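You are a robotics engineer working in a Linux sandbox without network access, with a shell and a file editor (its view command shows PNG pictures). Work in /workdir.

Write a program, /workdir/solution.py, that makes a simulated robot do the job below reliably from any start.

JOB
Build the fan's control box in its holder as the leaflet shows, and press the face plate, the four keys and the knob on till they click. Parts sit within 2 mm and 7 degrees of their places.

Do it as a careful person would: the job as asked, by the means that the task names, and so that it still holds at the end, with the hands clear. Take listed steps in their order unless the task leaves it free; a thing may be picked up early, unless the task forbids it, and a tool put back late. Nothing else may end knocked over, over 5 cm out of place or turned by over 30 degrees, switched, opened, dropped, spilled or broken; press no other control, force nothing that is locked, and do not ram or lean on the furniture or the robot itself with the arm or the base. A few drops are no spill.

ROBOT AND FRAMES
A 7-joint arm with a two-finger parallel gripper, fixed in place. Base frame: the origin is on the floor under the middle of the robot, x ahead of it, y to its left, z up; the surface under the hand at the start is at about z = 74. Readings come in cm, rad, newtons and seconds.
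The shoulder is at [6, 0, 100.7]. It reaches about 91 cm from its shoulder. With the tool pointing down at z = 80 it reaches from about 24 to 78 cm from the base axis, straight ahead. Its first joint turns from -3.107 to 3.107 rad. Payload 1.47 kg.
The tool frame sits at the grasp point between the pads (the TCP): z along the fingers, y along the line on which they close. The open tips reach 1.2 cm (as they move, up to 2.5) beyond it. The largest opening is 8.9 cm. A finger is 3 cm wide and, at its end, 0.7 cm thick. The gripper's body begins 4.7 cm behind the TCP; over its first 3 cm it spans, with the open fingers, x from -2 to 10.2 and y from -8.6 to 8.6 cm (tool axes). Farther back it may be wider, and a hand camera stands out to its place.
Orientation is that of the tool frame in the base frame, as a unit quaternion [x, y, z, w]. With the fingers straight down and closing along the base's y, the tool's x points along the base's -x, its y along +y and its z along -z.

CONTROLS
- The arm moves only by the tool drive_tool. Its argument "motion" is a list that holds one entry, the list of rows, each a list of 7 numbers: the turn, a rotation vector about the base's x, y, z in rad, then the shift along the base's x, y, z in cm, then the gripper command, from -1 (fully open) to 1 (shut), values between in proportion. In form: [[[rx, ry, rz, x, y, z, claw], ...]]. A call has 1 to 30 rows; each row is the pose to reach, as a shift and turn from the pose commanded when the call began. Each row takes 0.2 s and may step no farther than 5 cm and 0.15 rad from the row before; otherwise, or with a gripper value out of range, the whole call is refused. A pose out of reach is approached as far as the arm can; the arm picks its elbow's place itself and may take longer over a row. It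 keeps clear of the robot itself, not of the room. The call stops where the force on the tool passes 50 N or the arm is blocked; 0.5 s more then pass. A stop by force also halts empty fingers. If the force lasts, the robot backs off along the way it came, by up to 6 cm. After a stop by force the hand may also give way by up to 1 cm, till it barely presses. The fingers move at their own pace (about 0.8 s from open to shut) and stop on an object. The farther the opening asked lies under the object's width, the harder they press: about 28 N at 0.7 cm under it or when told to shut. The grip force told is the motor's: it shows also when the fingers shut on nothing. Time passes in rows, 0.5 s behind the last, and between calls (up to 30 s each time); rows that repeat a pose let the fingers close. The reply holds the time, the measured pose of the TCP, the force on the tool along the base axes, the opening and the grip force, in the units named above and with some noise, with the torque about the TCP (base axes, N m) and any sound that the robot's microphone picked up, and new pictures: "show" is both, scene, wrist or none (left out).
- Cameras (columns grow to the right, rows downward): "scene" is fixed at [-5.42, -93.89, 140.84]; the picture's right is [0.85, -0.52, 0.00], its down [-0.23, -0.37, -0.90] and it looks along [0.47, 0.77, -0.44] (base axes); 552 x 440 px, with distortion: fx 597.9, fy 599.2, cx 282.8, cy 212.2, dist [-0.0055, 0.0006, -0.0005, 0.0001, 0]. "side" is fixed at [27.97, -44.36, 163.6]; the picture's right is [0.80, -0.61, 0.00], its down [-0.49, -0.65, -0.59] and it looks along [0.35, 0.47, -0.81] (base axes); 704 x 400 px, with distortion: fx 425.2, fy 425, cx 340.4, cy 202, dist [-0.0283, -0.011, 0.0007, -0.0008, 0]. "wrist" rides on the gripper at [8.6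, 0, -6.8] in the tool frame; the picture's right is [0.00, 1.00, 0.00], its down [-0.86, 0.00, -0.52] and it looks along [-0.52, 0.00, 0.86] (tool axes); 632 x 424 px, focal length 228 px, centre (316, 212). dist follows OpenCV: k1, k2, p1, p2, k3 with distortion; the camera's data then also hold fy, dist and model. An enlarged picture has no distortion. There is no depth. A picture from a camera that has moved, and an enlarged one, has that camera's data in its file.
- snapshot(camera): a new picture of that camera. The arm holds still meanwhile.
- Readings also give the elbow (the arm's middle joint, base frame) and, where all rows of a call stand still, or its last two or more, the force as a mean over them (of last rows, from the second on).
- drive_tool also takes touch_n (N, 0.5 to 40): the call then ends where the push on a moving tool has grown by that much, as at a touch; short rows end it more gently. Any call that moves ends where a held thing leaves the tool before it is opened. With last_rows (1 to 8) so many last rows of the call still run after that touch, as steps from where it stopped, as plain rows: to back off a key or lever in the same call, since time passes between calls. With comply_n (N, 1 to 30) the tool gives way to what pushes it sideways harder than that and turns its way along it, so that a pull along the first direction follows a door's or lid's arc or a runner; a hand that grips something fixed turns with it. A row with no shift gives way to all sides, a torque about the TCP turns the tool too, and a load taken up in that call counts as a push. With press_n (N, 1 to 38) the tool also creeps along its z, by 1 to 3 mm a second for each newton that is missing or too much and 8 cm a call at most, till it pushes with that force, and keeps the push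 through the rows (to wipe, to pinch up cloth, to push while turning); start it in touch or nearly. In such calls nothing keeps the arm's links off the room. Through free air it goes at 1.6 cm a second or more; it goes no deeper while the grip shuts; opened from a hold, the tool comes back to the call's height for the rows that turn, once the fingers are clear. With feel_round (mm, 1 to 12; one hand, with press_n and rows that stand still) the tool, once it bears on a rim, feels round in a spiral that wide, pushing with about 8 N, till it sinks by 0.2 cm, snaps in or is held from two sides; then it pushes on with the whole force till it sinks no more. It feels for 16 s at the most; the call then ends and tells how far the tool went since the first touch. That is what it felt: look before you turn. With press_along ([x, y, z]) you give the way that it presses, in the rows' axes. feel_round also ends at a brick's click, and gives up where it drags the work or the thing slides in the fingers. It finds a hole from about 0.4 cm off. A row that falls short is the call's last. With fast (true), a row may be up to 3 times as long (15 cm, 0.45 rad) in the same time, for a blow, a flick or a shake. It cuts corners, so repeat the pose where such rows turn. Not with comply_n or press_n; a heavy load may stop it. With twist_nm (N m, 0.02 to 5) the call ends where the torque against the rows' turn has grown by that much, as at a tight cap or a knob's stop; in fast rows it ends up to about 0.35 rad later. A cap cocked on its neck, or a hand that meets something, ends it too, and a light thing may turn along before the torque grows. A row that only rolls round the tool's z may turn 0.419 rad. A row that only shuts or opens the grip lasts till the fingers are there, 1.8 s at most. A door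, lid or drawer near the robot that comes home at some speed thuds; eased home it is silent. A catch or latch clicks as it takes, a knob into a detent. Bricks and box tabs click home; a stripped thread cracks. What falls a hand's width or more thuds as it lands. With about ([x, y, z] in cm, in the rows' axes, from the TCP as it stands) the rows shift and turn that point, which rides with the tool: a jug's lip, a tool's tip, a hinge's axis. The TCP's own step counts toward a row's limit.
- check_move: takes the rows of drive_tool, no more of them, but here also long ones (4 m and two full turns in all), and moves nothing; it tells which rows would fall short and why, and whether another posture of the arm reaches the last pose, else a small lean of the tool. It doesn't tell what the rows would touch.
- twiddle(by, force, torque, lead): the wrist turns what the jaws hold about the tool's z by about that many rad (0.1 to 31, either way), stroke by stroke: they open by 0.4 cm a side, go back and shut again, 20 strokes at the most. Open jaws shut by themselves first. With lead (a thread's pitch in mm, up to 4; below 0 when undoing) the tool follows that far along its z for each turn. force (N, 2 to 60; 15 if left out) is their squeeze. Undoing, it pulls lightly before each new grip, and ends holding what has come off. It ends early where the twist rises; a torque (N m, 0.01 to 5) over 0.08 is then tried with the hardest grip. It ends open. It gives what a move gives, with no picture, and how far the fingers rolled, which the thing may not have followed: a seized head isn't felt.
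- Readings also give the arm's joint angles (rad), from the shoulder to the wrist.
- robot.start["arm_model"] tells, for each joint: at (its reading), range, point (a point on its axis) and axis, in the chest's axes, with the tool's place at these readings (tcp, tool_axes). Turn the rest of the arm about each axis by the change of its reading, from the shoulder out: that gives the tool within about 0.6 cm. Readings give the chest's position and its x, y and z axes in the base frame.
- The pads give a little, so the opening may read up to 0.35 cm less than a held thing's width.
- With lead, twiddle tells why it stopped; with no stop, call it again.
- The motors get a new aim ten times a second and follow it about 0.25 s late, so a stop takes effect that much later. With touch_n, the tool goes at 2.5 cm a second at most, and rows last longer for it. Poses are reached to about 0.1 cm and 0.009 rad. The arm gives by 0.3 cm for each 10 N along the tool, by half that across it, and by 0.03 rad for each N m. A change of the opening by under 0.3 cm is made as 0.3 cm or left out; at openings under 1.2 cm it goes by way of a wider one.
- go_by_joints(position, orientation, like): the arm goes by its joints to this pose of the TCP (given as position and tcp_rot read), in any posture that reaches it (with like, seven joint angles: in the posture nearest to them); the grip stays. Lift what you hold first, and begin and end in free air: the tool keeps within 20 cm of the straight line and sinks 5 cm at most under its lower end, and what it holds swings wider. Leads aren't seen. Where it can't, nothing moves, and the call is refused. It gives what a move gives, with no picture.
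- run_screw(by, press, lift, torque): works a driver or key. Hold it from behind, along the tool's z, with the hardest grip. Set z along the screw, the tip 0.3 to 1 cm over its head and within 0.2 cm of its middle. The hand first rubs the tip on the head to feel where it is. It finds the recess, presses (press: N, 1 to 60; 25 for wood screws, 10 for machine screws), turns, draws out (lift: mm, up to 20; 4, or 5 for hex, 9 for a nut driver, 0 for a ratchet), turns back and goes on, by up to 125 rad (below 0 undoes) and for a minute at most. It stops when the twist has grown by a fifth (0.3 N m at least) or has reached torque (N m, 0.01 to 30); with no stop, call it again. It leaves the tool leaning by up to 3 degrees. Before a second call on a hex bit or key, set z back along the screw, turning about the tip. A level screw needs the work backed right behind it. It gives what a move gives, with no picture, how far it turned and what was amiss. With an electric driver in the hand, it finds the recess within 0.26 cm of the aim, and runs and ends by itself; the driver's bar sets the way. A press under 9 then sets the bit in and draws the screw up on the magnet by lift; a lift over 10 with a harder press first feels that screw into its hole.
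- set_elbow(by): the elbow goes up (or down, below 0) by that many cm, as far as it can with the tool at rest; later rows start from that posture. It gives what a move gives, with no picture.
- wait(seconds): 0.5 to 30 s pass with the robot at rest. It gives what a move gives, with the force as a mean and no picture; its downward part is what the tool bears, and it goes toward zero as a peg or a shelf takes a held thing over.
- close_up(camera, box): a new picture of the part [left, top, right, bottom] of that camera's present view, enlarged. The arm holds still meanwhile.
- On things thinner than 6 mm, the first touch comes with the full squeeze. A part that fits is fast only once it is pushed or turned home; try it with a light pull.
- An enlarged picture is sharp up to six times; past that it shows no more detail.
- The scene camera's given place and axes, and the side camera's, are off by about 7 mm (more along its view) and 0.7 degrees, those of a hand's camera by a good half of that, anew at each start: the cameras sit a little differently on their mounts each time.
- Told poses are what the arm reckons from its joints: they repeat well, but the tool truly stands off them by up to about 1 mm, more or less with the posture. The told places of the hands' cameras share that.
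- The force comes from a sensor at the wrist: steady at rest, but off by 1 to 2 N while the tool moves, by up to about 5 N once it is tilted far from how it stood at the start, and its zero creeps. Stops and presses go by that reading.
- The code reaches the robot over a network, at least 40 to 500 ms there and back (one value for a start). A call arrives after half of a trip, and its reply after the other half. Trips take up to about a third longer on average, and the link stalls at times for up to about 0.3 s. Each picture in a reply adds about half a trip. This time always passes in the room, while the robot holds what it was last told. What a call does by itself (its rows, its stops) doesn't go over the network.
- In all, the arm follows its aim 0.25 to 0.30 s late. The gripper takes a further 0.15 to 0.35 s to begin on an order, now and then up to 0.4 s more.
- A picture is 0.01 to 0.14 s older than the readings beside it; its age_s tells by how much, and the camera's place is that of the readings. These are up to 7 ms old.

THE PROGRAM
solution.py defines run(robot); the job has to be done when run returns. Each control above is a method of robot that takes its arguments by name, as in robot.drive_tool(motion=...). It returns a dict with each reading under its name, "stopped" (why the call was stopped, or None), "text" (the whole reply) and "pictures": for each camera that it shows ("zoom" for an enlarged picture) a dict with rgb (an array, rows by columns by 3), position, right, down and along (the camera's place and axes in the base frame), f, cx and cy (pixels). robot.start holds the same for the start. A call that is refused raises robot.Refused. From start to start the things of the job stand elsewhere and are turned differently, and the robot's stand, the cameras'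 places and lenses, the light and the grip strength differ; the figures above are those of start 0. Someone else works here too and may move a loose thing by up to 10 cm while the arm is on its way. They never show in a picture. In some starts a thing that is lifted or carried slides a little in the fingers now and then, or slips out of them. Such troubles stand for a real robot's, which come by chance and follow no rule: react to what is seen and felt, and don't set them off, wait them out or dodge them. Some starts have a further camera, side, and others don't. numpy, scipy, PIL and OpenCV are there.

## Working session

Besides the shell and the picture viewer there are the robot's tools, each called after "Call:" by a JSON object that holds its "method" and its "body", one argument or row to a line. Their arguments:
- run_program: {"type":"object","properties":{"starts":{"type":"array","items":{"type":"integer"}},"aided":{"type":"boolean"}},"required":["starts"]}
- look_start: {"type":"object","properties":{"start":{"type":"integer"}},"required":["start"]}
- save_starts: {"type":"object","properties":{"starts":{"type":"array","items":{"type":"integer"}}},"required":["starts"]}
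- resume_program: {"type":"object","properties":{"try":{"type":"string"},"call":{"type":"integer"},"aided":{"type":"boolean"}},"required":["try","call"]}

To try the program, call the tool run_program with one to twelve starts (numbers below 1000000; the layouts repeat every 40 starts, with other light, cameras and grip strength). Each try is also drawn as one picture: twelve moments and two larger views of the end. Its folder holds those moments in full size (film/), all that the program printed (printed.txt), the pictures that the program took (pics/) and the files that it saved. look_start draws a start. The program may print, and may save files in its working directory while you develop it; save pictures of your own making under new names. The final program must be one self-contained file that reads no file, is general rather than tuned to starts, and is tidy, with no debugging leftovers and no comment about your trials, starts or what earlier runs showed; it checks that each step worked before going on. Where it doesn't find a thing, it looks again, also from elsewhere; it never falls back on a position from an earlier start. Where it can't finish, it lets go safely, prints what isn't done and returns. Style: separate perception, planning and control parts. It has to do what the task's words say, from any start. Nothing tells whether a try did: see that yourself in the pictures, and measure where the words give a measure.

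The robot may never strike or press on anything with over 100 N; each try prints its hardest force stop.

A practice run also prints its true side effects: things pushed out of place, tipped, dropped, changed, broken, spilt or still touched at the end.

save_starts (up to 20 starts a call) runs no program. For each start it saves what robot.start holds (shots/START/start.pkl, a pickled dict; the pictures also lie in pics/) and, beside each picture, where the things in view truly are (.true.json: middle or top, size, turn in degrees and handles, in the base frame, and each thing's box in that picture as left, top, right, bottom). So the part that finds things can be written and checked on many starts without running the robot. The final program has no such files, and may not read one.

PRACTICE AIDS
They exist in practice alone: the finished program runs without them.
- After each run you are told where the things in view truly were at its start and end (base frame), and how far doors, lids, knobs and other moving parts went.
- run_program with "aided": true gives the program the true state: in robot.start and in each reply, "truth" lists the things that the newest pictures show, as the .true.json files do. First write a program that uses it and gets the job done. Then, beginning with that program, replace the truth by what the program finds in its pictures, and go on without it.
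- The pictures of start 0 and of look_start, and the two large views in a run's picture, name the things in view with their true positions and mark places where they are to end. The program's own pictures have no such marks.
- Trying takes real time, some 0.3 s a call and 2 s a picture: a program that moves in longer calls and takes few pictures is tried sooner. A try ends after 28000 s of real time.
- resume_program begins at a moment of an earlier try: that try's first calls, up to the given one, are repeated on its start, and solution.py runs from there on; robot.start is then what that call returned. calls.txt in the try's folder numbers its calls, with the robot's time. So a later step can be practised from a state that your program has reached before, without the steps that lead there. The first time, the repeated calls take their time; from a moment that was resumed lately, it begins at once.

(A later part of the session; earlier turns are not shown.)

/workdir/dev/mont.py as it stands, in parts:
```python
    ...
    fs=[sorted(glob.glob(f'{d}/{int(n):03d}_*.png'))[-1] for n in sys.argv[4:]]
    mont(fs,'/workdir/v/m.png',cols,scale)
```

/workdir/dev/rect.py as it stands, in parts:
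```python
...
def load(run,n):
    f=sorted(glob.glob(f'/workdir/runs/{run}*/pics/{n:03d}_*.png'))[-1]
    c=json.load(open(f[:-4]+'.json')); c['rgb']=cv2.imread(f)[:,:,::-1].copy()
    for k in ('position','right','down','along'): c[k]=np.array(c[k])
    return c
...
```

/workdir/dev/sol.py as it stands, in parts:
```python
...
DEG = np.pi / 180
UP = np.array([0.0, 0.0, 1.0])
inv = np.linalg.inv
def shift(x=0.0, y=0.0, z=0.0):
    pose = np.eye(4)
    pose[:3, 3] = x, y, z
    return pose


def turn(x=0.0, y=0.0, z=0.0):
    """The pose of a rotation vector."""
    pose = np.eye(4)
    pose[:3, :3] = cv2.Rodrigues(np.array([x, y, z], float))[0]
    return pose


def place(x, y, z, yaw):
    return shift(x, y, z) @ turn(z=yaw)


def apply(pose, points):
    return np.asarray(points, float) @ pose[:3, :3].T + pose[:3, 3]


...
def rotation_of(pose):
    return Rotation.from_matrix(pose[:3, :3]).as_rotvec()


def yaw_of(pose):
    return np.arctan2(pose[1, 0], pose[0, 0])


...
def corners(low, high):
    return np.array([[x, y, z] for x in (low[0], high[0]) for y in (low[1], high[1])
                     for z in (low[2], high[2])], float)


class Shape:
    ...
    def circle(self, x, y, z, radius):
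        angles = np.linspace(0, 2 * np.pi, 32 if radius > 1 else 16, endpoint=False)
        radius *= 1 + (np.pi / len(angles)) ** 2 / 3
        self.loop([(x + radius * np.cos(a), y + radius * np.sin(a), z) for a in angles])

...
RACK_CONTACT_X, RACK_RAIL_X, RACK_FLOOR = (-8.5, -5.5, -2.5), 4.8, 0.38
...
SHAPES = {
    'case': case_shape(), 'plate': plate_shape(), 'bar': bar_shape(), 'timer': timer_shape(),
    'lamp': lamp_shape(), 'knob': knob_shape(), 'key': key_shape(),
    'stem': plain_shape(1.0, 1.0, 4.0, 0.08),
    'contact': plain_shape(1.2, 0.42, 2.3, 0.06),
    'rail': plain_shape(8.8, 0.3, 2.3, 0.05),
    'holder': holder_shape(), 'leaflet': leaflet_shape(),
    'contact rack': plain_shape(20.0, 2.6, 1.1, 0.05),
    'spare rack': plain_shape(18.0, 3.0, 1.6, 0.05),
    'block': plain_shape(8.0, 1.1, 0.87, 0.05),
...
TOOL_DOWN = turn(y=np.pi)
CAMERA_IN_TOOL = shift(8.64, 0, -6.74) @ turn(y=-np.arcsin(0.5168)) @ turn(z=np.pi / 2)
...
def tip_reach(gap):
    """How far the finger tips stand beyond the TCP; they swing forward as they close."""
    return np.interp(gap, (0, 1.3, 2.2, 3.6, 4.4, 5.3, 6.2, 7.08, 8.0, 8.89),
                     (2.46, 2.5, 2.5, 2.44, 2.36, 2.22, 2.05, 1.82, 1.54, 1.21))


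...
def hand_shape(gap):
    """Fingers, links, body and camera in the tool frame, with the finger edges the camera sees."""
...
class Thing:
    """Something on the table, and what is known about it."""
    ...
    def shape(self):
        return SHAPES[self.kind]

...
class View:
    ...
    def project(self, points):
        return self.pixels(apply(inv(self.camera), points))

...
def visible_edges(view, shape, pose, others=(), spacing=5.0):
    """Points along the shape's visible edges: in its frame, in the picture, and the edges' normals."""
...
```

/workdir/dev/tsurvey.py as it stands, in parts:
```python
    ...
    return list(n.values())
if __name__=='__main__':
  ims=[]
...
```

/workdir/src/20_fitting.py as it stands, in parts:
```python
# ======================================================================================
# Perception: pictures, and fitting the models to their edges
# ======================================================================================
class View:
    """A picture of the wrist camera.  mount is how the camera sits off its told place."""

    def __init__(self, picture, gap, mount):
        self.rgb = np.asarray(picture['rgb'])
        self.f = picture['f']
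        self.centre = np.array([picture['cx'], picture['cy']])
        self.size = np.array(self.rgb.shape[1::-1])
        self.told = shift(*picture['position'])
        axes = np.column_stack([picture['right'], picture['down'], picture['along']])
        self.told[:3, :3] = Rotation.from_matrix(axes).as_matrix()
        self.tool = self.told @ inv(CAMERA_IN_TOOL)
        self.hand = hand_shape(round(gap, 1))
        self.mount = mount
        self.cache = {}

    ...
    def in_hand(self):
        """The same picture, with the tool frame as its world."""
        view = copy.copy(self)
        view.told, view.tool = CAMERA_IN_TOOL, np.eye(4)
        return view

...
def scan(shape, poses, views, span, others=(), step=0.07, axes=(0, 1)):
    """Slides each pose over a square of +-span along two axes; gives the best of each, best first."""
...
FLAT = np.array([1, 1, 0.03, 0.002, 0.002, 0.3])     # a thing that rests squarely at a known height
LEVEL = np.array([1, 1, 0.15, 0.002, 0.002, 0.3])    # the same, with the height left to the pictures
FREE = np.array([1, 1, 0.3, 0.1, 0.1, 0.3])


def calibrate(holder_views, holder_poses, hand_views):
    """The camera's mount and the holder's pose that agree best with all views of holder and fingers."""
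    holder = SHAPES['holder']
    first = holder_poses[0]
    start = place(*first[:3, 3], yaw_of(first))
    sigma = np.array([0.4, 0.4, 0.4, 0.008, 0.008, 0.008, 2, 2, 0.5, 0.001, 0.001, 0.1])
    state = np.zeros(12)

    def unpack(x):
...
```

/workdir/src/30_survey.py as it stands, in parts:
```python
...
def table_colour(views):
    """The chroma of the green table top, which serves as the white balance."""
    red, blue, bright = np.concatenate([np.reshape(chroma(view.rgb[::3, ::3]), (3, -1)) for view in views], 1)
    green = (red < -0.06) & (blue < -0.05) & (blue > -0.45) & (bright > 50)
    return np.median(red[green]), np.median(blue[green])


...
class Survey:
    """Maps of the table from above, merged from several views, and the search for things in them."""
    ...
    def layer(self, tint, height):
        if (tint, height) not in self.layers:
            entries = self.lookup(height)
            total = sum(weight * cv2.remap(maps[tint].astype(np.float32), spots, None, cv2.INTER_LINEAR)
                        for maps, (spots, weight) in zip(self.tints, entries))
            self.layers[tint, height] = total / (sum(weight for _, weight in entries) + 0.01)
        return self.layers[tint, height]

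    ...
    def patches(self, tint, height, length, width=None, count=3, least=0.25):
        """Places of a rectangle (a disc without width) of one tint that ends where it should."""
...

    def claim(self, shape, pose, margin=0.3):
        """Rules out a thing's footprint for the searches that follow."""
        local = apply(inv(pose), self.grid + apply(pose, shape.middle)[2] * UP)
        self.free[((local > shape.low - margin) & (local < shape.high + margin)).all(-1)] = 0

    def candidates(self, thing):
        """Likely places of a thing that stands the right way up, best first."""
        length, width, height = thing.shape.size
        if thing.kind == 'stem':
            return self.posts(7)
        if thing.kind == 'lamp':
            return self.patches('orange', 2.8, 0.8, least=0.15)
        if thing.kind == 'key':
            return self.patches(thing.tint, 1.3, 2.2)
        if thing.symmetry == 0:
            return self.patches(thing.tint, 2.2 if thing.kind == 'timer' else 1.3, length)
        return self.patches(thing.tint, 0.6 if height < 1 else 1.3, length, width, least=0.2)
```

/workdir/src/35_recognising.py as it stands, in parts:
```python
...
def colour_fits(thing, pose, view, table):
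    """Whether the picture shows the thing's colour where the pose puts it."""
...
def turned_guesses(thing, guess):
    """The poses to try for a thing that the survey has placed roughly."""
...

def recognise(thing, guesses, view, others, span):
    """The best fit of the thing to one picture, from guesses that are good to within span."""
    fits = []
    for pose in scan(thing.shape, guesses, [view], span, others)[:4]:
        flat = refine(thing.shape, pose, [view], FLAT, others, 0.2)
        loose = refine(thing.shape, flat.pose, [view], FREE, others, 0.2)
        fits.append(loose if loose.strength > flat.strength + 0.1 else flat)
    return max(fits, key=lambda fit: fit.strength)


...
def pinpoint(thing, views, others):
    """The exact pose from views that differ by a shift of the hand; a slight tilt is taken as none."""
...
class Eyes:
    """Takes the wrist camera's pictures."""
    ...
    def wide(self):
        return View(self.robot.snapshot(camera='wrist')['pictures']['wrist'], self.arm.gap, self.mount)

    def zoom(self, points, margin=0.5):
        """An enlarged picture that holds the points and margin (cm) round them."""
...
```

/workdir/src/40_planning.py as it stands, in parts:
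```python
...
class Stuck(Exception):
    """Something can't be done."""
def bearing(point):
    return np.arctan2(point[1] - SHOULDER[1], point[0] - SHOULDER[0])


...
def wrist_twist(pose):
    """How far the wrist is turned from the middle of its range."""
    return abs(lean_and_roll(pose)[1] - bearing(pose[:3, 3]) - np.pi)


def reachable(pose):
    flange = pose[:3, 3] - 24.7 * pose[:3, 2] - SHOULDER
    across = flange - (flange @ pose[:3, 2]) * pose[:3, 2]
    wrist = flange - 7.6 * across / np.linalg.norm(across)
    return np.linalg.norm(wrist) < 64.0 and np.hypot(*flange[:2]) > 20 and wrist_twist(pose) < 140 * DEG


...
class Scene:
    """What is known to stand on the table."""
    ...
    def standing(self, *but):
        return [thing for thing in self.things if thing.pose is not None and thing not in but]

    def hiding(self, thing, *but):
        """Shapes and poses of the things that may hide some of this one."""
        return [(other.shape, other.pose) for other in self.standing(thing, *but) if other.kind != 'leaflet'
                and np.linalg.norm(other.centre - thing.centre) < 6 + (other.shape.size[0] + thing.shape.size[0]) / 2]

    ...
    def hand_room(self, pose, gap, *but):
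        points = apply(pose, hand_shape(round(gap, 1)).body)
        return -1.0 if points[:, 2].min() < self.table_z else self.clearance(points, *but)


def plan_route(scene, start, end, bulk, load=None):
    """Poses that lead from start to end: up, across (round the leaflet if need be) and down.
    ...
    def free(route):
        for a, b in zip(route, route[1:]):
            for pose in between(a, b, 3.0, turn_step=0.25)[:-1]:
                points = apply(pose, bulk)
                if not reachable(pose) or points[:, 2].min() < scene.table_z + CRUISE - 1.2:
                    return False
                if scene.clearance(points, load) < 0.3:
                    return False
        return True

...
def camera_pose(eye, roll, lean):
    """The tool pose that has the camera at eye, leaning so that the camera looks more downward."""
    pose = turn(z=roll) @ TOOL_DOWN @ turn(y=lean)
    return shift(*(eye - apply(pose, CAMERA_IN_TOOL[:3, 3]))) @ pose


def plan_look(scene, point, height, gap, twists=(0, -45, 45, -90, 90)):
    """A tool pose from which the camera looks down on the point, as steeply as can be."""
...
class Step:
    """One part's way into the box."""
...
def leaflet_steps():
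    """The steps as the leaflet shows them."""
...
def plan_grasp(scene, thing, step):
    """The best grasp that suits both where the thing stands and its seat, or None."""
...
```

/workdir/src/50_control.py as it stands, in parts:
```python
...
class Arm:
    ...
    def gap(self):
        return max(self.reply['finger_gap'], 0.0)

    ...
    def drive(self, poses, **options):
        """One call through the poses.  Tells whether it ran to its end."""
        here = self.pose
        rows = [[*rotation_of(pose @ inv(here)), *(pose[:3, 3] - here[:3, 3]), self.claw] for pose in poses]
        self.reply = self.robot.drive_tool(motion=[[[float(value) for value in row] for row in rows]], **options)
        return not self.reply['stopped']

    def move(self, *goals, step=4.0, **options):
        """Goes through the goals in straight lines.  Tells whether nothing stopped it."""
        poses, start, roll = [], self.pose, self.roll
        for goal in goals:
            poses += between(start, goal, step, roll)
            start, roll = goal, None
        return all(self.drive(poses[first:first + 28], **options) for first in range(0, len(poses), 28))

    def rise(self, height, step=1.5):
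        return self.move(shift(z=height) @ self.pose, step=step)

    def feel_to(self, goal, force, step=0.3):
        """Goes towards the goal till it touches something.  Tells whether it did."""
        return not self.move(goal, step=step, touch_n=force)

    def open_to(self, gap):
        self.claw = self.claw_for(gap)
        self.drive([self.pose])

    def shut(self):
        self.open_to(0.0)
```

```bash
cd /workdir; cat > src/60_job.py <<'E'


# ======================================================================================
# The job
# ======================================================================================

TABLE_Z = 74.0      # about; the close views of the holder correct it
NARROW = 0.6        # the opening with which the fingers hide least


class Mislaid(Exception):
    """The part isn't where it was thought to be."""


class Job:
    def __init__(self, robot):
        self.arm = Arm(robot)
        self.eyes = Eyes(robot, self.arm)
        self.scene = Scene(TABLE_Z)
        self.steps = leaflet_steps()
        self.table = None       # the table's colour
        self.load = None        # the thing in the hand
        self.hold = None        # its pose in the tool frame
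        self.hold_seen = None   # the same as one picture makes it out, to tell a slide by

    # ---- getting about

    def travel(self, goal):
        bulk = hand_shape(round(self.arm.gap, 1)).body[::3]
        if self.load:
            bulk = np.concatenate([bulk, apply(self.hold, self.load.shape.corners)])
        *way, _ = plan_route(self.scene, self.arm.pose, goal, bulk, self.load)
        if not self.arm.move(*way, step=2.5 if self.load else 4.0):
            raise Stuck(f'the arm was stopped: {self.arm.reply["stopped"]}')
        return way[-1][2, 3] - goal[2, 3] < 0.01 or not self.arm.feel_to(goal, 5, 0.5)

    # ---- finding things

    def overview(self):
        """Wide pictures of the whole table."""
        views = []
        for radius, bearings in ((42, (-42, -10, 22, 54)), (68, (52, 30, 8, -14, -36))):
            for angle in np.array(bearings) * DEG:
                eye = SHOULDER + (radius * np.cos(angle), radius * np.sin(angle), 0)
                eye[2] = self.scene.table_z + 28
                self.travel(camera_pose(eye, angle + np.pi, 31 * DEG))
                views.append(self.eyes.wide())
        return views

    def calibrate(self, guess):
        """Finds the holder exactly, and with it how the camera sits and how high the table is."""
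        holder = Thing('holder', 'wood')
        views, poses = [], []
        for twist, lean, height, back in ((0, 12, 24, 0), (-90, 12, 24, 0), (0, 0, 18, -8), (90, 12, 24, 0), (0, 35, 25, 7)):
            angle = bearing(guess[:3, 3])
            eye = guess[:3, 3] + (-back * np.cos(angle), -back * np.sin(angle), height)
            self.travel(camera_pose(eye, angle + np.pi + twist * DEG, lean * DEG))
            view = self.eyes.zoom(apply(guess, holder.shape.corners), 2.0)
            rough = scan(holder.shape, turned_guesses(holder, guess), [view], 2.2, step=0.12)[0]
            fit = refine(holder.shape, rough, [view], np.array([1, 1, 1, 0.015, 0.015, 0.3]), reach=0.45)
            fit = refine(holder.shape, fit.pose, [view], np.array([1, 1, 1, 0.015, 0.015, 0.3]), reach=0.2)
            if fit.support > 0.45:
                views.append(view)
                poses.append(fit.pose)
        if len(views) < 3:
            return None
        fingers = []
        for gap in (4.4, NARROW):
            self.arm.open_to(gap)
            fingers.append(self.eyes.zoom(apply(self.arm.pose, corners((-1.6, -3.6, -1.5), (1.6, 3.6, 2.5)))))
        self.eyes.mount, pose = calibrate(views, poses, fingers)
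        self.scene.table_z = pose[2, 3]
        if pose[:2, 1] @ (pose[:2, 3] - SHOULDER[:2]) < 0:
            pose = pose @ turn(z=np.pi)
        holder.pose, holder.exact = pose, True
        return holder

    def inspect(self, thing, guess, span=1.0):
        """Takes a close look for the thing at a rough place.  Tells whether it is there."""
        thing.pose, thing.exact = guess, False
        size = np.linalg.norm(thing.shape.size[:2])
        self.travel(plan_look(self.scene, thing.centre, 18.5 + 0.3 * size, self.arm.gap))
        view = self.eyes.zoom(apply(guess, thing.shape.corners), span + 0.7)
        guesses = turned_guesses(thing, guess)
        if thing.kind == 'bar':
            guesses += [shift(z=SHAPES['block'].size[2]) @ pose for pose in guesses]
        fit = recognise(thing, guesses, view, self.scene.hiding(thing), span)
        thing.exact = fit.support > 0.55 and colour_fits(thing, fit.pose, view, self.table)
        thing.pose = fit.pose if thing.exact else None
        return thing.exact

    def find(self, thing, survey):
        for _, guess in survey.candidates(thing):
            if self.inspect(thing, guess):
                survey.claim(thing.shape, thing.pose)
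                return True
        return False

    def find_racks(self, survey):
        """Finds the two racks, and the contacts and the rail that stand in one of them."""
        rack, spare = Thing('contact rack', 'rack'), Thing('spare rack', 'rack')
        places = [pose for _, pose in survey.patches('rack', 1.3, 19, 2.8, 2)]
        metal = survey.layer('orange', 2.0) + survey.layer('yellow', 2.0)
        places.sort(key=lambda pose: -metal[survey.footprint(rack.shape, pose, 0)].mean())
        for thing, guess in zip((rack, spare), places):
            self.scene.things.append(thing)
            if not self.inspect(thing, guess, 1.5):
                thing.pose = guess
            survey.claim(thing.shape, thing.pose, 0.6)
        if rack.pose is None:
            raise Stuck('the rack of the contacts was not found')
        copper = survey.layer('orange', 2.0) - survey.layer('yellow', 2.0)
        if (copper * apply(inv(rack.pose), survey.grid)[..., 0])[survey.footprint(rack.shape, rack.pose, 0)].sum() > 0:
            rack.pose = rack.pose @ turn(z=np.pi)
        for kind, tint, x in [('contact', 'orange', x) for x in RACK_CONTACT_X] + [('rail', 'yellow', RACK_RAIL_X)]:
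            self.scene.things.append(Thing(kind, tint, rack.pose @ shift(x, 0, RACK_FLOOR), True))

    def take_stock(self):
        """Finds the holder and all parts."""
        self.arm.open_to(NARROW)
        views = self.overview()
        self.table = table_colour(views)
        survey = Survey(views, self.table, self.scene.table_z)
        leaflet = Thing('leaflet', 'paper', survey.leaflet())
        self.scene.things.append(leaflet)
        holder = next(filter(None, (self.calibrate(guess) for _, guess in survey.candidates(Thing('holder', 'wood')))), None)
        if holder is None:
            raise Stuck('the holder was not found')
        self.scene.things.append(holder)
        for view in views:
            view.mount = self.eyes.mount
        leaflet.pose = Survey(views, self.table, self.scene.table_z).leaflet()
        survey = Survey(views, self.table, self.scene.table_z, leaflet.pose)
        survey.claim(holder.shape, holder.pose, 0.0)
        self.find_racks(survey)
        parts = [Thing(step.kind, step.tint) for step in self.steps if step.kind not in ('contact', 'rail')]
        for thing in sorted(parts + [Thing('block', 'wood')], key=lambda thing: -np.prod(thing.shape.size[:2])):
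            self.scene.things.append(thing)
            self.find(thing, survey)

    # ---- picking up

    def look_over(self, thing, goal):
        """Two pictures of the thing with the hand turned as for the grasp: from above, and from just short of it."""
        tips = apply(goal, hand_shape(round(self.arm.gap, 1)).body)[:, 2].min()
        high = shift(z=self.scene.table_z + CRUISE - tips) @ goal
        offset = (thing.centre - apply(high, CAMERA_IN_TOOL[:3, 3])) * (1, 1, 0)
        choices = [shift(*(share * offset)) @ high for share in (1, 0.7, 0.4, -0.5, 0)]
        self.travel(next(pose for pose in choices
                         if pose is choices[-1] or reachable(pose) and self.scene.hand_room(pose, self.arm.gap) > 0.5))
        others = self.scene.hiding(thing)
        above = self.eyes.zoom(apply(thing.pose, thing.shape.corners), 0.8)
        fit = refine(thing.shape, scan(thing.shape, [thing.pose], [above], 0.35, others)[0], [above], FLAT, others)
        if fit.support < 0.45:
            raise Mislaid
        thing.pose = fit.pose
        top = apply(thing.pose, thing.shape.corners)[:, 2].max()
        self.travel(shift(z=top + 0.6 - tips) @ goal)
        near = self.eyes.zoom(apply(thing.pose, thing.shape.corners), 0.8)
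        fit = pinpoint(thing, [above, near], others)
        if fit.support < 0.4:
            raise Mislaid
        thing.pose = fit.pose

    def pick(self, thing, grasp):
        self.arm.open_to(grasp.opening)
        self.look_over(thing, thing.pose @ grasp.tool)
        goal = thing.pose @ grasp.tool
        self.arm.move(shift(z=self.arm.pose[2, 3] - goal[2, 3]) @ goal)
        if self.arm.feel_to(goal, 3) and self.arm.pose[2, 3] - goal[2, 3] > 0.25:
            self.arm.rise(3)
            raise Mislaid
        self.arm.shut()
        if abs(self.arm.gap - grasp.width + 0.1) > 0.3:
            self.arm.open_to(grasp.opening)
            self.arm.rise(3)
            raise Mislaid
        view = self.eyes.zoom(apply(thing.pose, thing.shape.corners), 0.8)
        around = [(shape, inv(view.tool) @ pose) for shape, pose in self.scene.hiding(thing)]
        self.hold = refine(thing.shape, inv(view.tool) @ thing.pose, [view.in_hand()], GRIPPED, around).pose
        self.hold_seen = refine(thing.shape, self.hold, [view.in_hand()], SLID, around, 0.1).pose
        self.load = thing
        self.arm.rise(1.2, 0.4)

    def check_hold(self, view):
        """Follows a slide of the load in the fingers."""
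        fit = refine(self.load.shape, self.hold_seen, [view.in_hand()], SLID, (), 0.1)
        change = fit.pose @ inv(self.hold_seen)
        points = apply(self.hold, self.load.shape.corners)
        if np.abs(apply(change, points) - points).max() > 0.08:
            self.hold, self.hold_seen = change @ self.hold, fit.pose

    def release(self, width):
        self.load.pose = self.arm.pose @ self.hold
        self.arm.open_to(width + 0.6)
        self.load = None

    # ---- putting in

    def insert(self, step, grasp):
        thing, base = self.load, self.scene.the(step.base)

        def goal(height):
            return shift(z=height) @ base.pose @ step.seat @ turn(z=grasp.seat_turn) @ inv(self.hold)

        def sight():
            thing.pose = self.arm.pose @ self.hold
            points = np.concatenate([apply(pose, thing.shape.corners) for pose in (thing.pose, base.pose @ step.seat)])
            return self.eyes.zoom(points, 2.5)

        def locate_base(view):
            others = [(other.shape, other.pose) for other in self.scene.standing(base)
                      if other.built_in or other is thing]
            base.pose = refine(base.shape, base.pose, [view], LEVEL, others, 0.25).pose

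        if step.kind == 'plate':
            self.travel(shift(*(7 * base.pose[:3, 1] * -1)) @ goal(step.entry + 1.5))
            locate_base(sight())
        self.travel(goal(step.entry + 0.6))
        view = sight()
        self.check_hold(view)
        if step.kind != 'plate':
            locate_base(view)
        for _ in range(3):
            self.arm.move(goal(step.entry + 0.3))
            points = apply(self.hold, thing.shape.corners)
            if np.abs(apply(self.arm.pose, points) - apply(goal(0), points))[:, :2].max() < 0.03:
                break
        self.arm.feel_to(goal(-0.2), 6, 0.15)
        self.release(grasp.width)
        self.arm.rise(step.entry + 3)
        thing.built_in = True

    def press(self, step, thing):
        self.arm.shut()
        top = thing.pose @ shift(z=thing.shape.size[2])
        goal = shift(*top[:3, 3]) @ shift(z=tip_reach(0)) @ turn(z=yaw_of(self.scene.the('case').pose) - np.pi / 2) @ TOOL_DOWN
        if step.kind == 'plate':
            goal = shift(*(1.9 * thing.pose[:3, 1])) @ shift(*top[:3, 3]) @ shift(z=tip_reach(0)) @ turn(z=yaw_of(thing.pose)) @ TOOL_DOWN
        self.travel(shift(z=0.5) @ goal)
        self.arm.feel_to(shift(z=-2) @ goal, 33, 0.12)
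        self.arm.rise(3)

    def build_in(self, step):
        parts = [thing for thing in self.scene.standing()
                 if (thing.kind, thing.tint) == (step.kind, step.tint) and not thing.built_in]
        for thing in parts:
            grasp = plan_grasp(self.scene, thing, step)
            if grasp:
                self.pick(thing, grasp)
                self.insert(step, grasp)
                if step.snaps:
                    self.press(step, thing)
                return
        raise Stuck(f'no way to grasp the {step.kind}')


def run(robot):
    job = Job(robot)
    job.take_stock()
    for step in job.steps:
        job.build_in(step)
E
python3 - <<'E'
p='/workdir/src/20_fitting.py'; s=open(p).read()
s=s.replace("""FREE = np.array([1, 1, 0.3, 0.1, 0.1, 0.3])
""","""FREE = np.array([1, 1, 0.3, 0.1, 0.1, 0.3])
GRIPPED = np.array([0.1, 0.2, 0.01, 0.01, 0.005, 0.03])    # in the tool frame: as the closing fingers move it
SLID = np.array([0.3, 0.03, 0.3, 0.005, 0.1, 0.005])       # in the tool frame: as it may slide between them
""")
open(p,'w').write(s)
p='/workdir/src/30_survey.py'; s=open(p).read()
a=s.index("    def claim(self"); b=s.index("    def candidates(self")
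s=s[:a]+'''    def footprint(self, shape, pose, margin):
        local = apply(inv(pose), self.grid + apply(pose, shape.middle)[2] * UP)
        return ((local > shape.low - margin) & (local < shape.high + margin)).all(-1)

    def claim(self, shape, pose, margin=0.3):
        """Rules out a thing's footprint for the searches that follow."""
        self.free[self.footprint(shape, pose, margin)] = 0

'''+s[b:]
s=s.replace("return self.patches(thing.tint, 2.2 if thing.kind == 'timer' else 1.3, length)","return self.patches('metal', 2.2 if thing.kind == 'timer' else 1.3, length)")
open(p,'w').write(s)
E
cat > dev/debug.py <<'E'


# ---------------------------------------------------------------- development hooks
import os, sys, time, traceback, pickle, base64, zlib
_LOG = open('log.txt', 'w')
_N = dict(call=0, pic=0)
def L(*a):
    print(f'[{_N["call"]}]', *a, file=_LOG); _LOG.flush()
def P(p):
    r = rotation_of(p @ turn(z=-yaw_of(p))) / DEG
    return f'({p[0,3]:.3f},{p[1,3]:.3f},{p[2,3]:.3f}|{yaw_of(p)/DEG:.2f}' + (f' t{r[0]:.1f},{r[1]:.1f})' if np.abs(r).max() > .05 else ')')
def PH(p):
    return P(TOOL_DOWN @ p)
def _kind(shape):
    return next((k for k, s in SHAPES.items() if s is shape), 'hand')
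class _Proxy:
    def __init__(s, r): s._r = r; s.start = r.start; s.Refused = r.Refused
    def __getattr__(s, n):
        f = getattr(s._r, n)
        def g(**k):
            _N['call'] += 1
            r = f(**k)
            if n == 'drive_tool':
                o = {a: b for a, b in k.items() if a != 'motion'}
                t = r['text']
                snd = [l for l in t.split('\n') if any(w in l.lower() for w in ('sound', 'click', 'thud', 'heard', 'micro'))]
                if o or r['stopped'] or snd or len(k['motion'][0]) == 1:
                    L('   drive', len(k['motion'][0]), o or '', r['position'], 'F', r['force'], 'gap', r['finger_gap'], r['stopped'] or '', *snd)
            return r
        return g
_vi = View.__init__
def _vinit(s, picture, gap, mount):
    _vi(s, picture, gap, mount); s.id = _N['call']; s.gap = gap
View.__init__ = _vinit
_FITS = []
_refine = refine
def refine(shape, pose, views, sigma, others=(), reach=0.15, expected=None):
    fit = _refine(shape, pose, views, sigma, others, reach, expected)
    hand = views[0].told is CAMERA_IN_TOOL
    _FITS.append(dict(n=len(_FITS), kind=_kind(shape), start=pose, pose=fit.pose, views=[(v.id, v.gap, v.mount) for v in views], hand=hand,
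                      sigma=sigma, others=[(_kind(a), b) for a, b in others], reach=reach, expected=expected, support=fit.support, strength=fit.strength,
                      caller=sys._getframe(1).f_code.co_name))
    if _FITS[-1]['caller'] != 'recognise':
        L(f'  fit#{len(_FITS)-1} {_FITS[-1]["caller"]} {_kind(shape)} v{[v.id for v in views]}', (PH if hand else P)(fit.pose), f's{fit.support:.2f}/{fit.strength:.2f}')
    return fit
_recognise = recognise
def recognise(thing, *a, **k):
    fit = _recognise(thing, *a, **k)
    n = next(f['n'] for f in _FITS[::-1] if f['pose'] is fit.pose)
    L(f'  fit#{n} recognise {thing.name}', P(fit.pose), f's{fit.support:.2f}/{fit.strength:.2f}')
    return fit
def _show(a):
    if isinstance(a, (Thing,)): return a.name
    if isinstance(a, Step): return f'{a.tint} {a.kind} x{a.seat[0,3]}'
    if isinstance(a, Grasp): return f'grasp{P(a.tool @ inv(TOOL_DOWN))} w{a.width:.1f} o{a.opening:.1f}'
    if isinstance(a, np.ndarray) and a.shape == (4, 4): return P(a)
    if isinstance(a, (int, float, str, bool, np.bool_, type(None))): return str(a)
    return ''
def _wrap(cls, name):
    f = getattr(cls, name)
    def g(s, *a, **k):
        L(name, *map(_show, a))
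        try:
            r = f(s, *a, **k)
        except Exception as e:
            L(' !', name, type(e).__name__, e); raise
        if r is not None: L(' =', name, _show(r))
        if name == 'calibrate': L('mount', np.round(s.eyes.mount[:3, 3], 3), np.round(rotation_of(s.eyes.mount), 4), 'table', s.scene.table_z)
        if name in ('build_in', 'take_stock'): _save(s, name == 'build_in' and s.steps.index(a[0]) + 1 or 0)
        return r
    setattr(cls, name, g)
def _save(job, k):
    st = dict(k=k, call=_N['call'], mount=job.eyes.mount, table=job.table, z=job.scene.table_z, claw=job.arm.claw,
              things=[dict(t.__dict__) for t in job.scene.things])
    pickle.dump(st, open(f'state{k:02d}.pkl', 'wb')); L('STATE', k, 'call', _N['call'], 'cpu', round(time.process_time()), 't', job.arm.reply['time'])
    if k == globals().get('STOP_AFTER'): raise KeyboardInterrupt
_QUIET = ('__init__', 'travel', 'bulk')
for _n in [n for n, f in vars(Job).items() if callable(f) and n not in _QUIET and not isinstance(f, staticmethod)]: _wrap(Job, _n)
_run = run
def run(robot):
    np.set_printoptions(suppress=True, linewidth=200)
    if globals().get('RESUME'):
        st = pickle.loads(zlib.decompress(base64.b64decode(RESUME))); _N['call'] = st['call']
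        if 'wrist' not in (robot.start.get('pictures') or {}):
            robot.start['pictures'] = robot.snapshot(camera='wrist')['pictures']; _N['call'] += 1
        def take_stock(job):
            job.eyes.mount, job.table, job.scene.table_z, job.arm.claw = st['mount'], st['table'], st['z'], st['claw']
            job.scene.things = [Thing(**t) for t in st['things']]
        Job.take_stock = take_stock
        bi = Job.build_in
        Job.build_in = lambda job, step: bi(job, step) if job.steps.index(step) >= st['k'] else None
    try:
        _run(_Proxy(robot))
    except KeyboardInterrupt:
        pass
    except Exception:
        L(traceback.format_exc()); print(traceback.format_exc()[-600:])
    pickle.dump(_FITS, open('fits.pkl', 'wb'))
Step.__eq__ = lambda a, b: a is b
E
cat > dev/build.sh <<'E'
#!/bin/bash
# build.sh [dbg [STOP_AFTER|- [state.pkl]]]
cd /workdir; cat src/*.py > dev/sol.py; cp dev/sol.py solution.py
if [ "$1" == dbg ]; then cat dev/debug.py >> solution.py
  if [ -n "$2" ] && [ "$2" != - ]; then echo "STOP_AFTER = $2" >> solution.py; fi
  if [ -n "$3" ]; then python3 -c "
import sys,zlib,base64,pickle; b=open('$3','rb').read(); print('RESUME =',base64.b64encode(zlib.compress(b))); print('resume at call',pickle.loads(b)['call'],file=sys.stderr)" >> solution.py; fi
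fi
python3 -m py_compile solution.py
E
dev/build.sh dbg; python3 -m pyflakes dev/sol.py 2>&1 | head
```

```text
python3.13: No module named pyflakes
```

Call:
{"method": "run_program", "body": {
  "starts": [0]
}}

```text
start 0: the program ran to its end; ended at 2 s after 1 calls; force stops 0; side effects: none; picture: runs/010_start0/film.png
truly, at the start (base frame, cm): cream switch case middle [51.8, 29.6, 74.8], turned -86.0 degrees; black key stem middle [78.7, -6.0, 76.0], turned -19.0 degrees; black key stem middle [68.9, -12.3, 76.0], turned -54.0 degrees; black key stem middle [65.6, -24.5, 76.0], turned 41.0 degrees; black key stem middle [70.2, -28.1, 76.0], turned 124.0 degrees; orange pilot lamp middle [51.6, 4.9, 75.7], turned 81.0 degrees; steel latch bar middle [72.5, -0.7, 75.1], turned -89.0 degrees; copper speed contact middle [63.5, -9.0, 75.5], turned -90.0 degrees; copper speed contact middle [63.5, -12.0, 75.5], turned -90.0 degrees; copper speed contact middle [63.5, -15.0, 75.5], turned -90.0 degrees; brass contact rail middle [63.5, -22.3, 75.5], turned -90.0 degrees; clockwork timer middle [43.8, 1.9, 76.1], turned 119.0 degrees; grey face plate middle [69.2, 36.8, 74.8], turned -83.0 degrees; red push key middle [63.6, -32.7, 74.7], turned -129.0 degrees; white push key middle [62.6, 22.6, 74.7], turned -154.0 degrees; yellow push key middle [52.8, -30.1, 74.7], turned -52.0 degrees
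truly, at the end (base frame, cm): cream switch case middle [51.8, 29.6, 74.8], turned -86.0 degrees; black key stem middle [78.7, -6.0, 76.0], turned -19.0 degrees; black key stem middle [68.9, -12.3, 76.0], turned -54.0 degrees; black key stem middle [65.6, -24.5, 76.0], turned 41.0 degrees; black key stem middle [70.2, -28.1, 76.0], turned 124.0 degrees; orange pilot lamp middle [51.6, 4.9, 75.7], turned 81.0 degrees; steel latch bar middle [72.5, -0.7, 75.1], turned -89.0 degrees; copper speed contact middle [63.5, -9.0, 75.5], turned -90.0 degrees; copper speed contact middle [63.5, -12.0, 75.5], turned -90.0 degrees; copper speed contact middle [63.5, -15.0, 75.5], turned -90.0 degrees; brass contact rail middle [63.5, -22.3, 75.5], turned -90.0 degrees; clockwork timer middle [43.8, 1.9, 76.1], turned 119.0 degrees; grey face plate middle [69.2, 36.8, 74.8], turned -83.0 degrees; red push key middle [63.6, -32.7, 74.7], turned -129.0 degrees; white push key middle [62.6, 22.6, 74.7], turned -154.0 degrees; yellow push key middle [52.8, -30.1, 74.7], turned -52.0 degrees
k
    views = self.overview()
  File "solution.py", line 1507, in g
    r = f(s, *a, **k)
  File "solution.py", line 1227, in overview
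    self.travel(camera_pose(eye, angle + np.pi, 31 * DEG))
    ~~~~~~~~~~~^^^^^^^^^^^^^^^^^^^^^^^^^^^^^^^^^^^^^^^^^^^
  File "solution.py", line 1213, in travel
    *way, _ = plan_route(self.scene, self.arm.pose, goal, bulk, self.load)
              ~~~~~~~~~~^^^^^^^^^^^^^^^^^^^^^^^^^^^^^^^^^^^^^^^^^^^^^^^^^^
  File "solution.py", line 1022, in plan_route
    raise Stuck('no free way was found for the hand')
<run_path>.Stuck: no free way was found for the hand
```

```bash
cd /workdir; python3 - <<'E'
p='/workdir/src/40_planning.py'; s=open(p).read()
s=s.replace("def reachable(pose):","def reachable(pose, twist=140 * DEG):").replace("wrist_twist(pose) < 140 * DEG\n","wrist_twist(pose) <= twist\n")
s=s.replace("if not reachable(pose) or points[:, 2]","if not reachable(pose, np.pi) or points[:, 2]")
open(p,'w').write(s)
E
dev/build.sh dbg
```

```text
(no output)
```

Call:
{"method": "run_program", "body": {
  "starts": [0]
}}

```text
start 0: the program ran to its end; ended at 169 s after 98 calls; force stops 0; side effects: none; picture: runs/011_start0/film.png
truly, at the start (base frame, cm): cream switch case middle [51.8, 29.6, 74.8], turned -86.0 degrees; black key stem middle [78.7, -6.0, 76.0], turned -19.0 degrees; black key stem middle [68.9, -12.3, 76.0], turned -54.0 degrees; black key stem middle [65.6, -24.5, 76.0], turned 41.0 degrees; black key stem middle [70.2, -28.1, 76.0], turned 124.0 degrees; orange pilot lamp middle [51.6, 4.9, 75.7], turned 81.0 degrees; steel latch bar middle [72.5, -0.7, 75.1], turned -89.0 degrees; copper speed contact middle [63.5, -9.0, 75.5], turned -90.0 degrees; copper speed contact middle [63.5, -12.0, 75.5], turned -90.0 degrees; copper speed contact middle [63.5, -15.0, 75.5], turned -90.0 degrees; brass contact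 rail middle [63.5, -22.3, 75.5], turned -90.0 degrees; clockwork timer middle [43.8, 1.9, 76.1], turned 119.0 degrees; grey face plate middle [69.2, 36.8, 74.8], turned -83.0 degrees; red push key middle [63.6, -32.7, 74.7], turned -129.0 degrees; white push key middle [62.6, 22.6, 74.7], turned -154.0 degrees; yellow push key middle [52.8, -30.1, 74.7], turned -52.0 degrees
truly, at the end (base frame, cm): cream switch case middle [61.1, 8.0, 75.8], turned -90.0 degrees; black key stem middle [78.7, -6.0, 76.0], turned -19.0 degrees; black key stem middle [68.9, -12.3, 76.0], turned -54.0 degrees; black key stem middle [65.6, -24.5, 76.0], turned 41.0 degrees; black key stem middle [70.2, -28.1, 76.0], turned 124.0 degrees; orange pilot lamp middle [51.6, 4.9, 75.7], turned 81.0 degrees; steel latch bar middle [72.5, -0.7, 75.1], turned -89.0 degrees; copper speed contact middle [63.5, -9.0, 75.5], turned -90.0 degrees; copper speed contact middle [63.5, -12.0, 75.5], turned -90.0 degrees; copper speed contact middle [63.5, -15.0, 75.5], turned -90.0 degrees; brass contact rail middle [63.5, -22.3, 75.5], turned -90.0 degrees; clockwork timer middle [43.8, 1.9, 76.1], turned 119.0 degrees; grey face plate middle [69.2, 36.8, 74.8], turned -83.0 degrees; red push key middle [63.6, -32.7, 74.7], turned -129.0 degrees; white push key middle [62.6, 22.6, 74.7], turned -154.0 degrees; yellow push key middle [52.8, -30.1, 74.7], turned -52.0 degrees
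^^^^^^
  File "solution.py", line 1443, in run
    job.build_in(step)
    ~~~~~~~~~~~~^^^^^^
  File "solution.py", line 1507, in g
    r = f(s, *a, **k)
  File "solution.py", line 1431, in build_in
    self.pick(thing, grasp)
    ~~~~~~~~~^^^^^^^^^^^^^^
  File "solution.py", line 1507, in g
    r = f(s, *a, **k)
  File "solution.py", line 1348, in pick
    self.look_over(thing, thing.pose @ grasp.tool)
    ~~~~~~~~~~~~~~^^^^^^^^^^^^^^^^^^^^^^^^^^^^^^^^
  File "solution.py", line 1507, in g
    r = f(s, *a, **k)
  File "solution.py", line 1343, in look_over
    raise Mislaid
<run_path>.Mislaid
```

```bash
cd /workdir; ls runs/011_start0; cat runs/011_start0/log.txt | cut -c1-170
```

```text
calls.txt
film
film.png
fits.pkl
log.txt
pics
printed.txt
solution.py
state00.pkl
state01.pkl
[0] take_stock
[1]    drive 1  [39.35, 12.8, 101.53] F [0.0, -0.1, 0.1] gap 0.57 
[1] overview
[20]  = overview 
[20] calibrate (61.000,8.250,74.000|90.00)
[22]   fit#0 calibrate holder v[22] (61.038,7.953,73.871|89.95 t-0.2,0.0) s0.98/0.98
[22]   fit#1 calibrate holder v[22] (61.037,7.954,73.871|89.95 t-0.2,0.0) s0.98/0.98
[24]   fit#2 calibrate holder v[24] (61.055,7.948,73.823|89.97 t-0.1,0.3) s0.95/0.95
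[24]   fit#3 calibrate holder v[24] (61.054,7.948,73.823|89.97 t-0.1,0.4) s0.95/0.95
[26]   fit#4 calibrate holder v[26] (60.999,7.963,73.864|90.01 t-0.2,-0.3) s0.86/0.85
[26]   fit#5 calibrate holder v[26] (61.000,7.964,73.864|90.01 t-0.2,-0.3) s0.86/0.86
[28]   fit#6 calibrate holder v[28] (61.040,8.013,73.796|89.90 t-0.1,-0.0) s0.95/0.95
[28]   fit#7 calibrate holder v[28] (61.040,8.013,73.796|89.90 t-0.1,-0.0) s0.95/0.95
[30]   fit#8 calibrate holder v[30] (61.070,7.970,73.893|89.82 t-0.2,-0.1) s0.93/0.93
[30]   fit#9 calibrate holder v[30] (61.071,7.971,73.893|89.82 t-0.3,-0.1) s0.93/0.93
[31]    drive 1  [50.9, 6.78, 88.49] F [-0.8, 0.0, 0.0] gap 4.37 
[33]    drive 1  [50.9, 6.77, 88.49] F [-0.8, 0.0, 0.1] gap 0.57 
[34]  = calibrate holder
[34] mount [ 0.079 -0.116 -0.114] [-0.006  -0.0035  0.0005] table 73.93487202353715
[34] find_racks 
[34] inspect contact rack (63.250,-17.500,73.935|90.00) 1.5
[36]   fit#14 recognise contact rack (63.520,-17.485,73.974|89.89) s0.99/0.99
[36]  = inspect True
[36] inspect spare rack (57.000,-16.750,73.935|90.00) 1.5
[38]   fit#20 recognise spare rack (57.007,-17.039,74.004|89.86) s1.00/1.00
[38]  = inspect True
[38] find case 
[38] inspect case (51.750,29.750,73.935|95.00)
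[40]   fit#33 recognise case (51.901,29.623,73.926|-86.25 t0.0,-0.1) s0.81/0.81
[40]  = inspect True
[40]  = find True
[40] find plate 
[40] inspect plate (69.250,36.750,73.935|95.00)
[42]   fit#34 recognise plate (69.288,36.770,74.010|-83.35) s0.98/0.98
[42]  = inspect True
[42]  = find True
[42] find timer 
[42] inspect timer (44.000,2.000,73.935|0.00)
[44]   fit#43 recognise timer (43.810,1.887,73.504|-5.16 t-0.1,0.1) s0.93/0.93
[44]  = inspect True
[44]  = find True
[44] find bar 
[44] inspect bar (72.750,-0.750,73.935|90.00)
[46]   fit#49 recognise bar (72.562,-0.748,74.983|90.95 t1.8,4.4) s0.87/0.87
[46]  = inspect True
[46]  = find True
[46] find knob 
[46] inspect knob (76.000,11.500,73.935|0.00)
[48]   fit#52 recognise knob (76.056,11.453,73.980|-4.74) s1.00/1.00
[48]  = inspect True
[48]  = find True
[48] find block 
[48] inspect block (59.500,-8.500,73.935|5.00)
[50]   fit#56 recognise block (59.010,-8.548,73.936|-0.21) s0.44/0.31
[50]  = inspect False
[50] inspect block (54.750,-25.250,73.935|175.00)
[52]   fit#62 recognise block (54.691,-25.124,73.936|178.64) s0.21/0.13
[52]  = inspect False
[52] inspect block (65.750,-26.750,73.935|5.00)
[54]   fit#72 recognise block (66.176,-26.959,73.933|0.99) s0.31/0.22
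[54]  = inspect False
[54]  = find False
[54] find blue key 
[54] inspect blue key (67.000,-4.250,73.935|0.00)
[56]   fit#81 recognise blue key (67.119,-4.334,73.830|147.44 t-2.9,-3.4) s0.98/0.98
[56]  = inspect True
[56]  = find True
[56] find yellow key 
[56] inspect yellow key (52.750,-30.000,73.935|0.00)
[58]   fit#89 recognise yellow key (52.904,-30.267,73.869|128.00 t-3.9,-3.0) s0.99/0.99
[58]  = inspect False
[58]  = find False
[58] find white key 
[58] inspect white key (62.750,22.500,73.935|0.00)
[60]   fit#101 recognise white key (62.724,22.652,73.906|25.42 t2.8,-3.3) s0.97/0.97
[60]  = inspect True
[60]  = find True
[60] find red key 
[60] inspect red key (63.750,-32.750,73.935|0.00)
[62]   fit#109 recognise red key (63.594,-32.780,73.871|50.67 t-3.5,2.9) s0.99/0.99
[62]  = inspect True
[62]  = find True
[62] find stem 
[62] inspect stem (78.750,-6.250,73.935|0.00)
[64]   fit#114 recognise stem (78.661,-6.104,73.885|70.88) s1.00/1.00
[64]  = inspect True
[64]  = find True
[64] find stem 
[64] inspect stem (70.500,-27.750,73.935|0.00)
[66]   fit#118 recognise stem (70.196,-28.109,73.895|33.60) s1.00/1.00
[66]  = inspect True
[66]  = find True
[66] find stem 
[66] inspect stem (69.000,-12.250,73.935|0.00)
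[68]   fit#128 recognise stem (68.899,-12.354,73.888|36.12) s1.00/1.00
[68]  = inspect True
[68]  = find True
[68] find stem 
[68] inspect stem (65.750,-24.250,73.935|0.00)
[70]   fit#134 recognise stem (65.639,-24.547,73.909|40.73) s0.95/0.95
[70]  = inspect True
[70]  = find True
[70] find lamp 
[70] inspect lamp (51.750,4.750,73.935|0.00)
[72]   fit#142 recognise lamp (51.708,4.864,73.958|1.71) s1.00/1.00
[72]  = inspect True
[72]  = find True
[72] STATE 0 call 72 cpu 16 t 126.5
[72] build_in cream case x0.0
[72] pick case grasp(0.000,0.000,3.046|0.00) w5.8 o7.2
[73]    drive 1  [44.88, 4.0, 84.44] F [-0.3, 0.2, -0.6] gap 7.18 
[73] look_over case (51.894,29.620,76.971|93.75 t-11.8,179.5)
[75]   fit#144 look_over case v[75] (51.919,29.664,73.926|-86.28 t0.0,-0.1) s0.78/0.78
[77]    drive 9 {'touch_n': 5} [51.91, 29.57, 77.89] F [-0.4, 0.4, -0.2] gap 7.18 
[78]   fit#145 pinpoint case v[75, 78] (51.906,29.655,73.936|-86.22 t-0.1,0.4) s0.79/0.79
[78]   fit#146 pinpoint case v[75, 78] (51.913,29.656,73.937|-86.23) s0.79/0.79
[79]    drive 1  [51.9, 29.72, 77.96] F [-0.4, 0.3, -0.3] gap 7.18 
[80]    drive 4 {'touch_n': 3} [51.96, 29.62, 76.95] F [-0.9, 0.1, 0.0] gap 7.18 
[81]    drive 1  [51.97, 29.61, 76.98] F [-0.7, 0.5, 2.2] gap 5.81 
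[82]   fit#147 pick case v[82] (-0.065,-0.013,-3.079|-0.16 t-0.1,-0.2) s0.81/0.81
[82]   fit#148 pick case v[82] (-0.059,-0.014,-3.089|-0.16 t-0.1,-0.2) s0.81/0.81
[83] insert cream case x0.0 grasp(0.000,0.000,3.046|0.00) w5.8 o7.2
[85]    drive 9 {'touch_n': 5} [61.06, 7.81, 79.42] F [-0.4, 0.3, -0.9] gap 5.81 
[86] check_hold 
[86]   fit#149 check_hold case v[86] (-0.065,-0.018,-3.085|-0.18 t-0.1,-0.2) s0.77/0.77
[86]   fit#150 locate_base holder v[86] (61.034,8.017,73.917|-90.14) s0.84/0.83
[87]    drive 1  [61.01, 7.99, 79.07] F [-0.8, 0.4, -0.9] gap 5.81 
[88]    drive 1  [61.12, 7.91, 79.07] F [-0.4, 0.2, -1.0] gap 5.81 
[89]    drive 1  [60.99, 7.99, 79.16] F [-0.5, 0.5, -0.8] gap 5.81 
[90]    drive 10 {'touch_n': 6} [61.03, 7.91, 77.99] F [-0.5, 0.0, 0.0] gap 5.81 stopped in row 10: the force on the tool changed by as much as was asked; the commanded p
[90] release 5.8
[91]    drive 1  [61.04, 7.91, 77.99] F [-0.4, 0.1, -0.2] gap 6.38 
[92] STATE 1 call 92 cpu 18 t 158.5
[92] build_in black stem x0.6
[92] pick stem grasp(0.000,0.000,4.791|90.00) w1.0 o2.4
[93]    drive 1  [61.09, 7.92, 81.8] F [-0.6, 0.6, -0.6] gap 2.43 
[93] look_over stem (70.196,-28.109,78.686|-56.40 t-99.6,149.9)
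[95]   fit#151 look_over stem v[95] (70.188,-28.105,73.851|33.58) s1.00/1.00
[97]    drive 5 {'touch_n': 5} [70.17, -28.16, 80.85] F [-0.8, 0.6, -0.1] gap 2.39 
[98]   fit#152 pinpoint stem v[95, 98] (70.222,-28.009,73.936|33.98 t1.3,-0.6) s0.58/0.79
[98]   fit#153 pinpoint stem v[95, 98] (70.182,-28.102,73.940|34.19) s0.23/0.59
[98]  ! look_over Mislaid 
[98]  ! pick Mislaid 
[98]  ! build_in Mislaid 
[98] Traceback (most recent call last):
  File "solution.py", line 1536, in run
    _run(_Proxy(robot))
    ~~~~^^^^^^^^^^^^^^^
  File "solution.py", line 1443, in run
    job.build_in(step)
    ~~~~~~~~~~~~^^^^^^
  File "solution.py", line 1507, in g
    r = f(s, *a, **k)
  File "solution.py", line 1431, in build_in
    self.pick(thing, grasp)
    ~~~~~~~~~^^^^^^^^^^^^^^
  File "solution.py", line 1507, in g
    r = f(s, *a, **k)
  File "solution.py", line 1348, in pick
    self.look_over(thing, thing.pose @ grasp.tool)
    ~~~~~~~~~~~~~~^^^^^^^^^^^^^^^^^^^^^^^^^^^^^^^^
  File "solution.py", line 1507, in g
    r = f(s, *a, **k)
  File "solution.py", line 1343, in look_over
    raise Mislaid
<run_path>.Mislaid
```

```bash
cd /workdir; cat > dev/show.py <<'E'
"""show.py RUN fit[:view] ... -> v/m.png  (model edges over the pictures); options c=cols s=scale z=crop px raw"""
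import sys,glob,json,pickle; sys.path.insert(0,'/workdir/dev')
from sol import *
def rundir(r): return glob.glob(f'/workdir/runs/{r}*')[0]
def getview(d,i,gap,mount,hand=False):
    f=[x for x in glob.glob(f'{d}/pics/{i:03d}_*.png') if 'zoom' in x or 'wrist' in x][0]
    c=json.load(open(f[:-4]+'.json')); c['rgb']=cv2.imread(f)[:,:,::-1].copy(); v=View(c,gap,mount); v.id=i
    return v.in_hand() if hand else v
def getfit(d,n):
    f=pickle.load(open(d+'/fits.pkl','rb'))[n]
    f['V']=[getview(d,*v,f['hand']) for v in f['views']]; f['shape']=SHAPES[f['kind']]; f['O']=[(SHAPES[k],p) for k,p in f['others'] if k in SHAPES]
    return f
def overlay(v,shape,pose,others=(),size=400,label='',raw=False,pad=25,gain=1.0):
    pts,sp,n=visible_edges(v,shape,pose,others,4.0); c=v.project(apply(pose,shape.corners))
    lo=np.clip(c.min(0)-pad,0,v.size); hi=np.clip(c.max(0)+pad,0,v.size); h=max((hi-lo).max(),40); m=(lo+hi)/2; k=size/h
    A=np.float32([[k,0,size/2-k*m[0]],[0,k,size/2-k*m[1]]])
    im=cv2.warpAffine((255*(v.rgb/255.)**gain).astype('u1'),A,(size,size),flags=cv2.INTER_CUBIC)
    if not raw:
        for p in sp@A[:,:2].T+A[:,2]: cv2.circle(im,(int(p[0]*16),int(p[1]*16)),12,(255,0,255),-1,cv2.LINE_AA,4)
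    cv2.putText(im,label,(3,14),0,.45,(255,255,0),1); return im
def sheet(ims,cols):
    ims=ims+[ims[0]*0]*(-len(ims)%cols)
    cv2.imwrite('/workdir/v/m.png',np.vstack([np.hstack(ims[i:i+cols]) for i in range(0,len(ims),cols)])[:,:,::-1])
if __name__=='__main__':
    d=rundir(sys.argv[1]); o=dict(c=3,s=400,g=0.7,p=25); ims=[]
    for a in sys.argv[2:]:
        if '=' in a: o[a[0]]=float(a[2:]); continue
        raw=a.endswith('r'); a=a.rstrip('r'); f=getfit(d,int(a.split(':')[0]))
        for v in (f['V'] if ':' not in a else [f['V'][int(a.split(':')[1])]]):
            ims.append(overlay(v,f['shape'],f['pose'],f['O'],int(o['s']),f'#{f["n"]} {f["kind"]} v{v.id} {f["support"]:.2f}',raw,o['p'],o['g']))
    sheet(ims,min(int(o['c']),len(ims)))
E
grep -n "stopped in row" -r runs/011_start0/calls.txt | head -2 | cut -c1-600; sed -n 88,92p runs/011_start0/calls.txt | cut -c1-300; python3 dev/show.py 011 153 153:1r 43 89 49
```

```text
88 152.1 s drive_tool
89 153.0 s drive_tool
90 156.1 s drive_tool
91 157.3 s drive_tool
92 158.5 s drive_toolTraceback (most recent call last):
  File "/workdir/dev/show.py", line 28, in <module>
    raw=a.endswith('r'); a=a.rstrip('r'); f=getfit(d,int(a.split(':')[0]))
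                                            ~~~~~~^^^^^^^^^^^^^^^^^^^^^^^^
  File "/workdir/dev/show.py", line 11, in getfit
    f['V']=[getview(d,*v,f['hand']) for v in f['views']]; f['shape']=SHAPES[f['kind']]; f['O']=[(SHAPES[k],p) for k,p in f['others'] if k in SHAPES]
            ~~~~~~~^^^^^^^^^^^^^^^^
  File "/workdir/dev/show.py", line 6, in getview
    f=[x for x in glob.glob(f'{d}/pics/{i:03d}_*.png') if 'zoom' in x or 'wrist' in x][0]
      ~~~~~~~~~~~~~~~~~~~~~~~~~~~~~~~~~~~~~~~~~~~~~~~~~~~~~~~~~~~~~~~~~~~~~~~~~~~~~~~~^^^
IndexError: list index out of range
```

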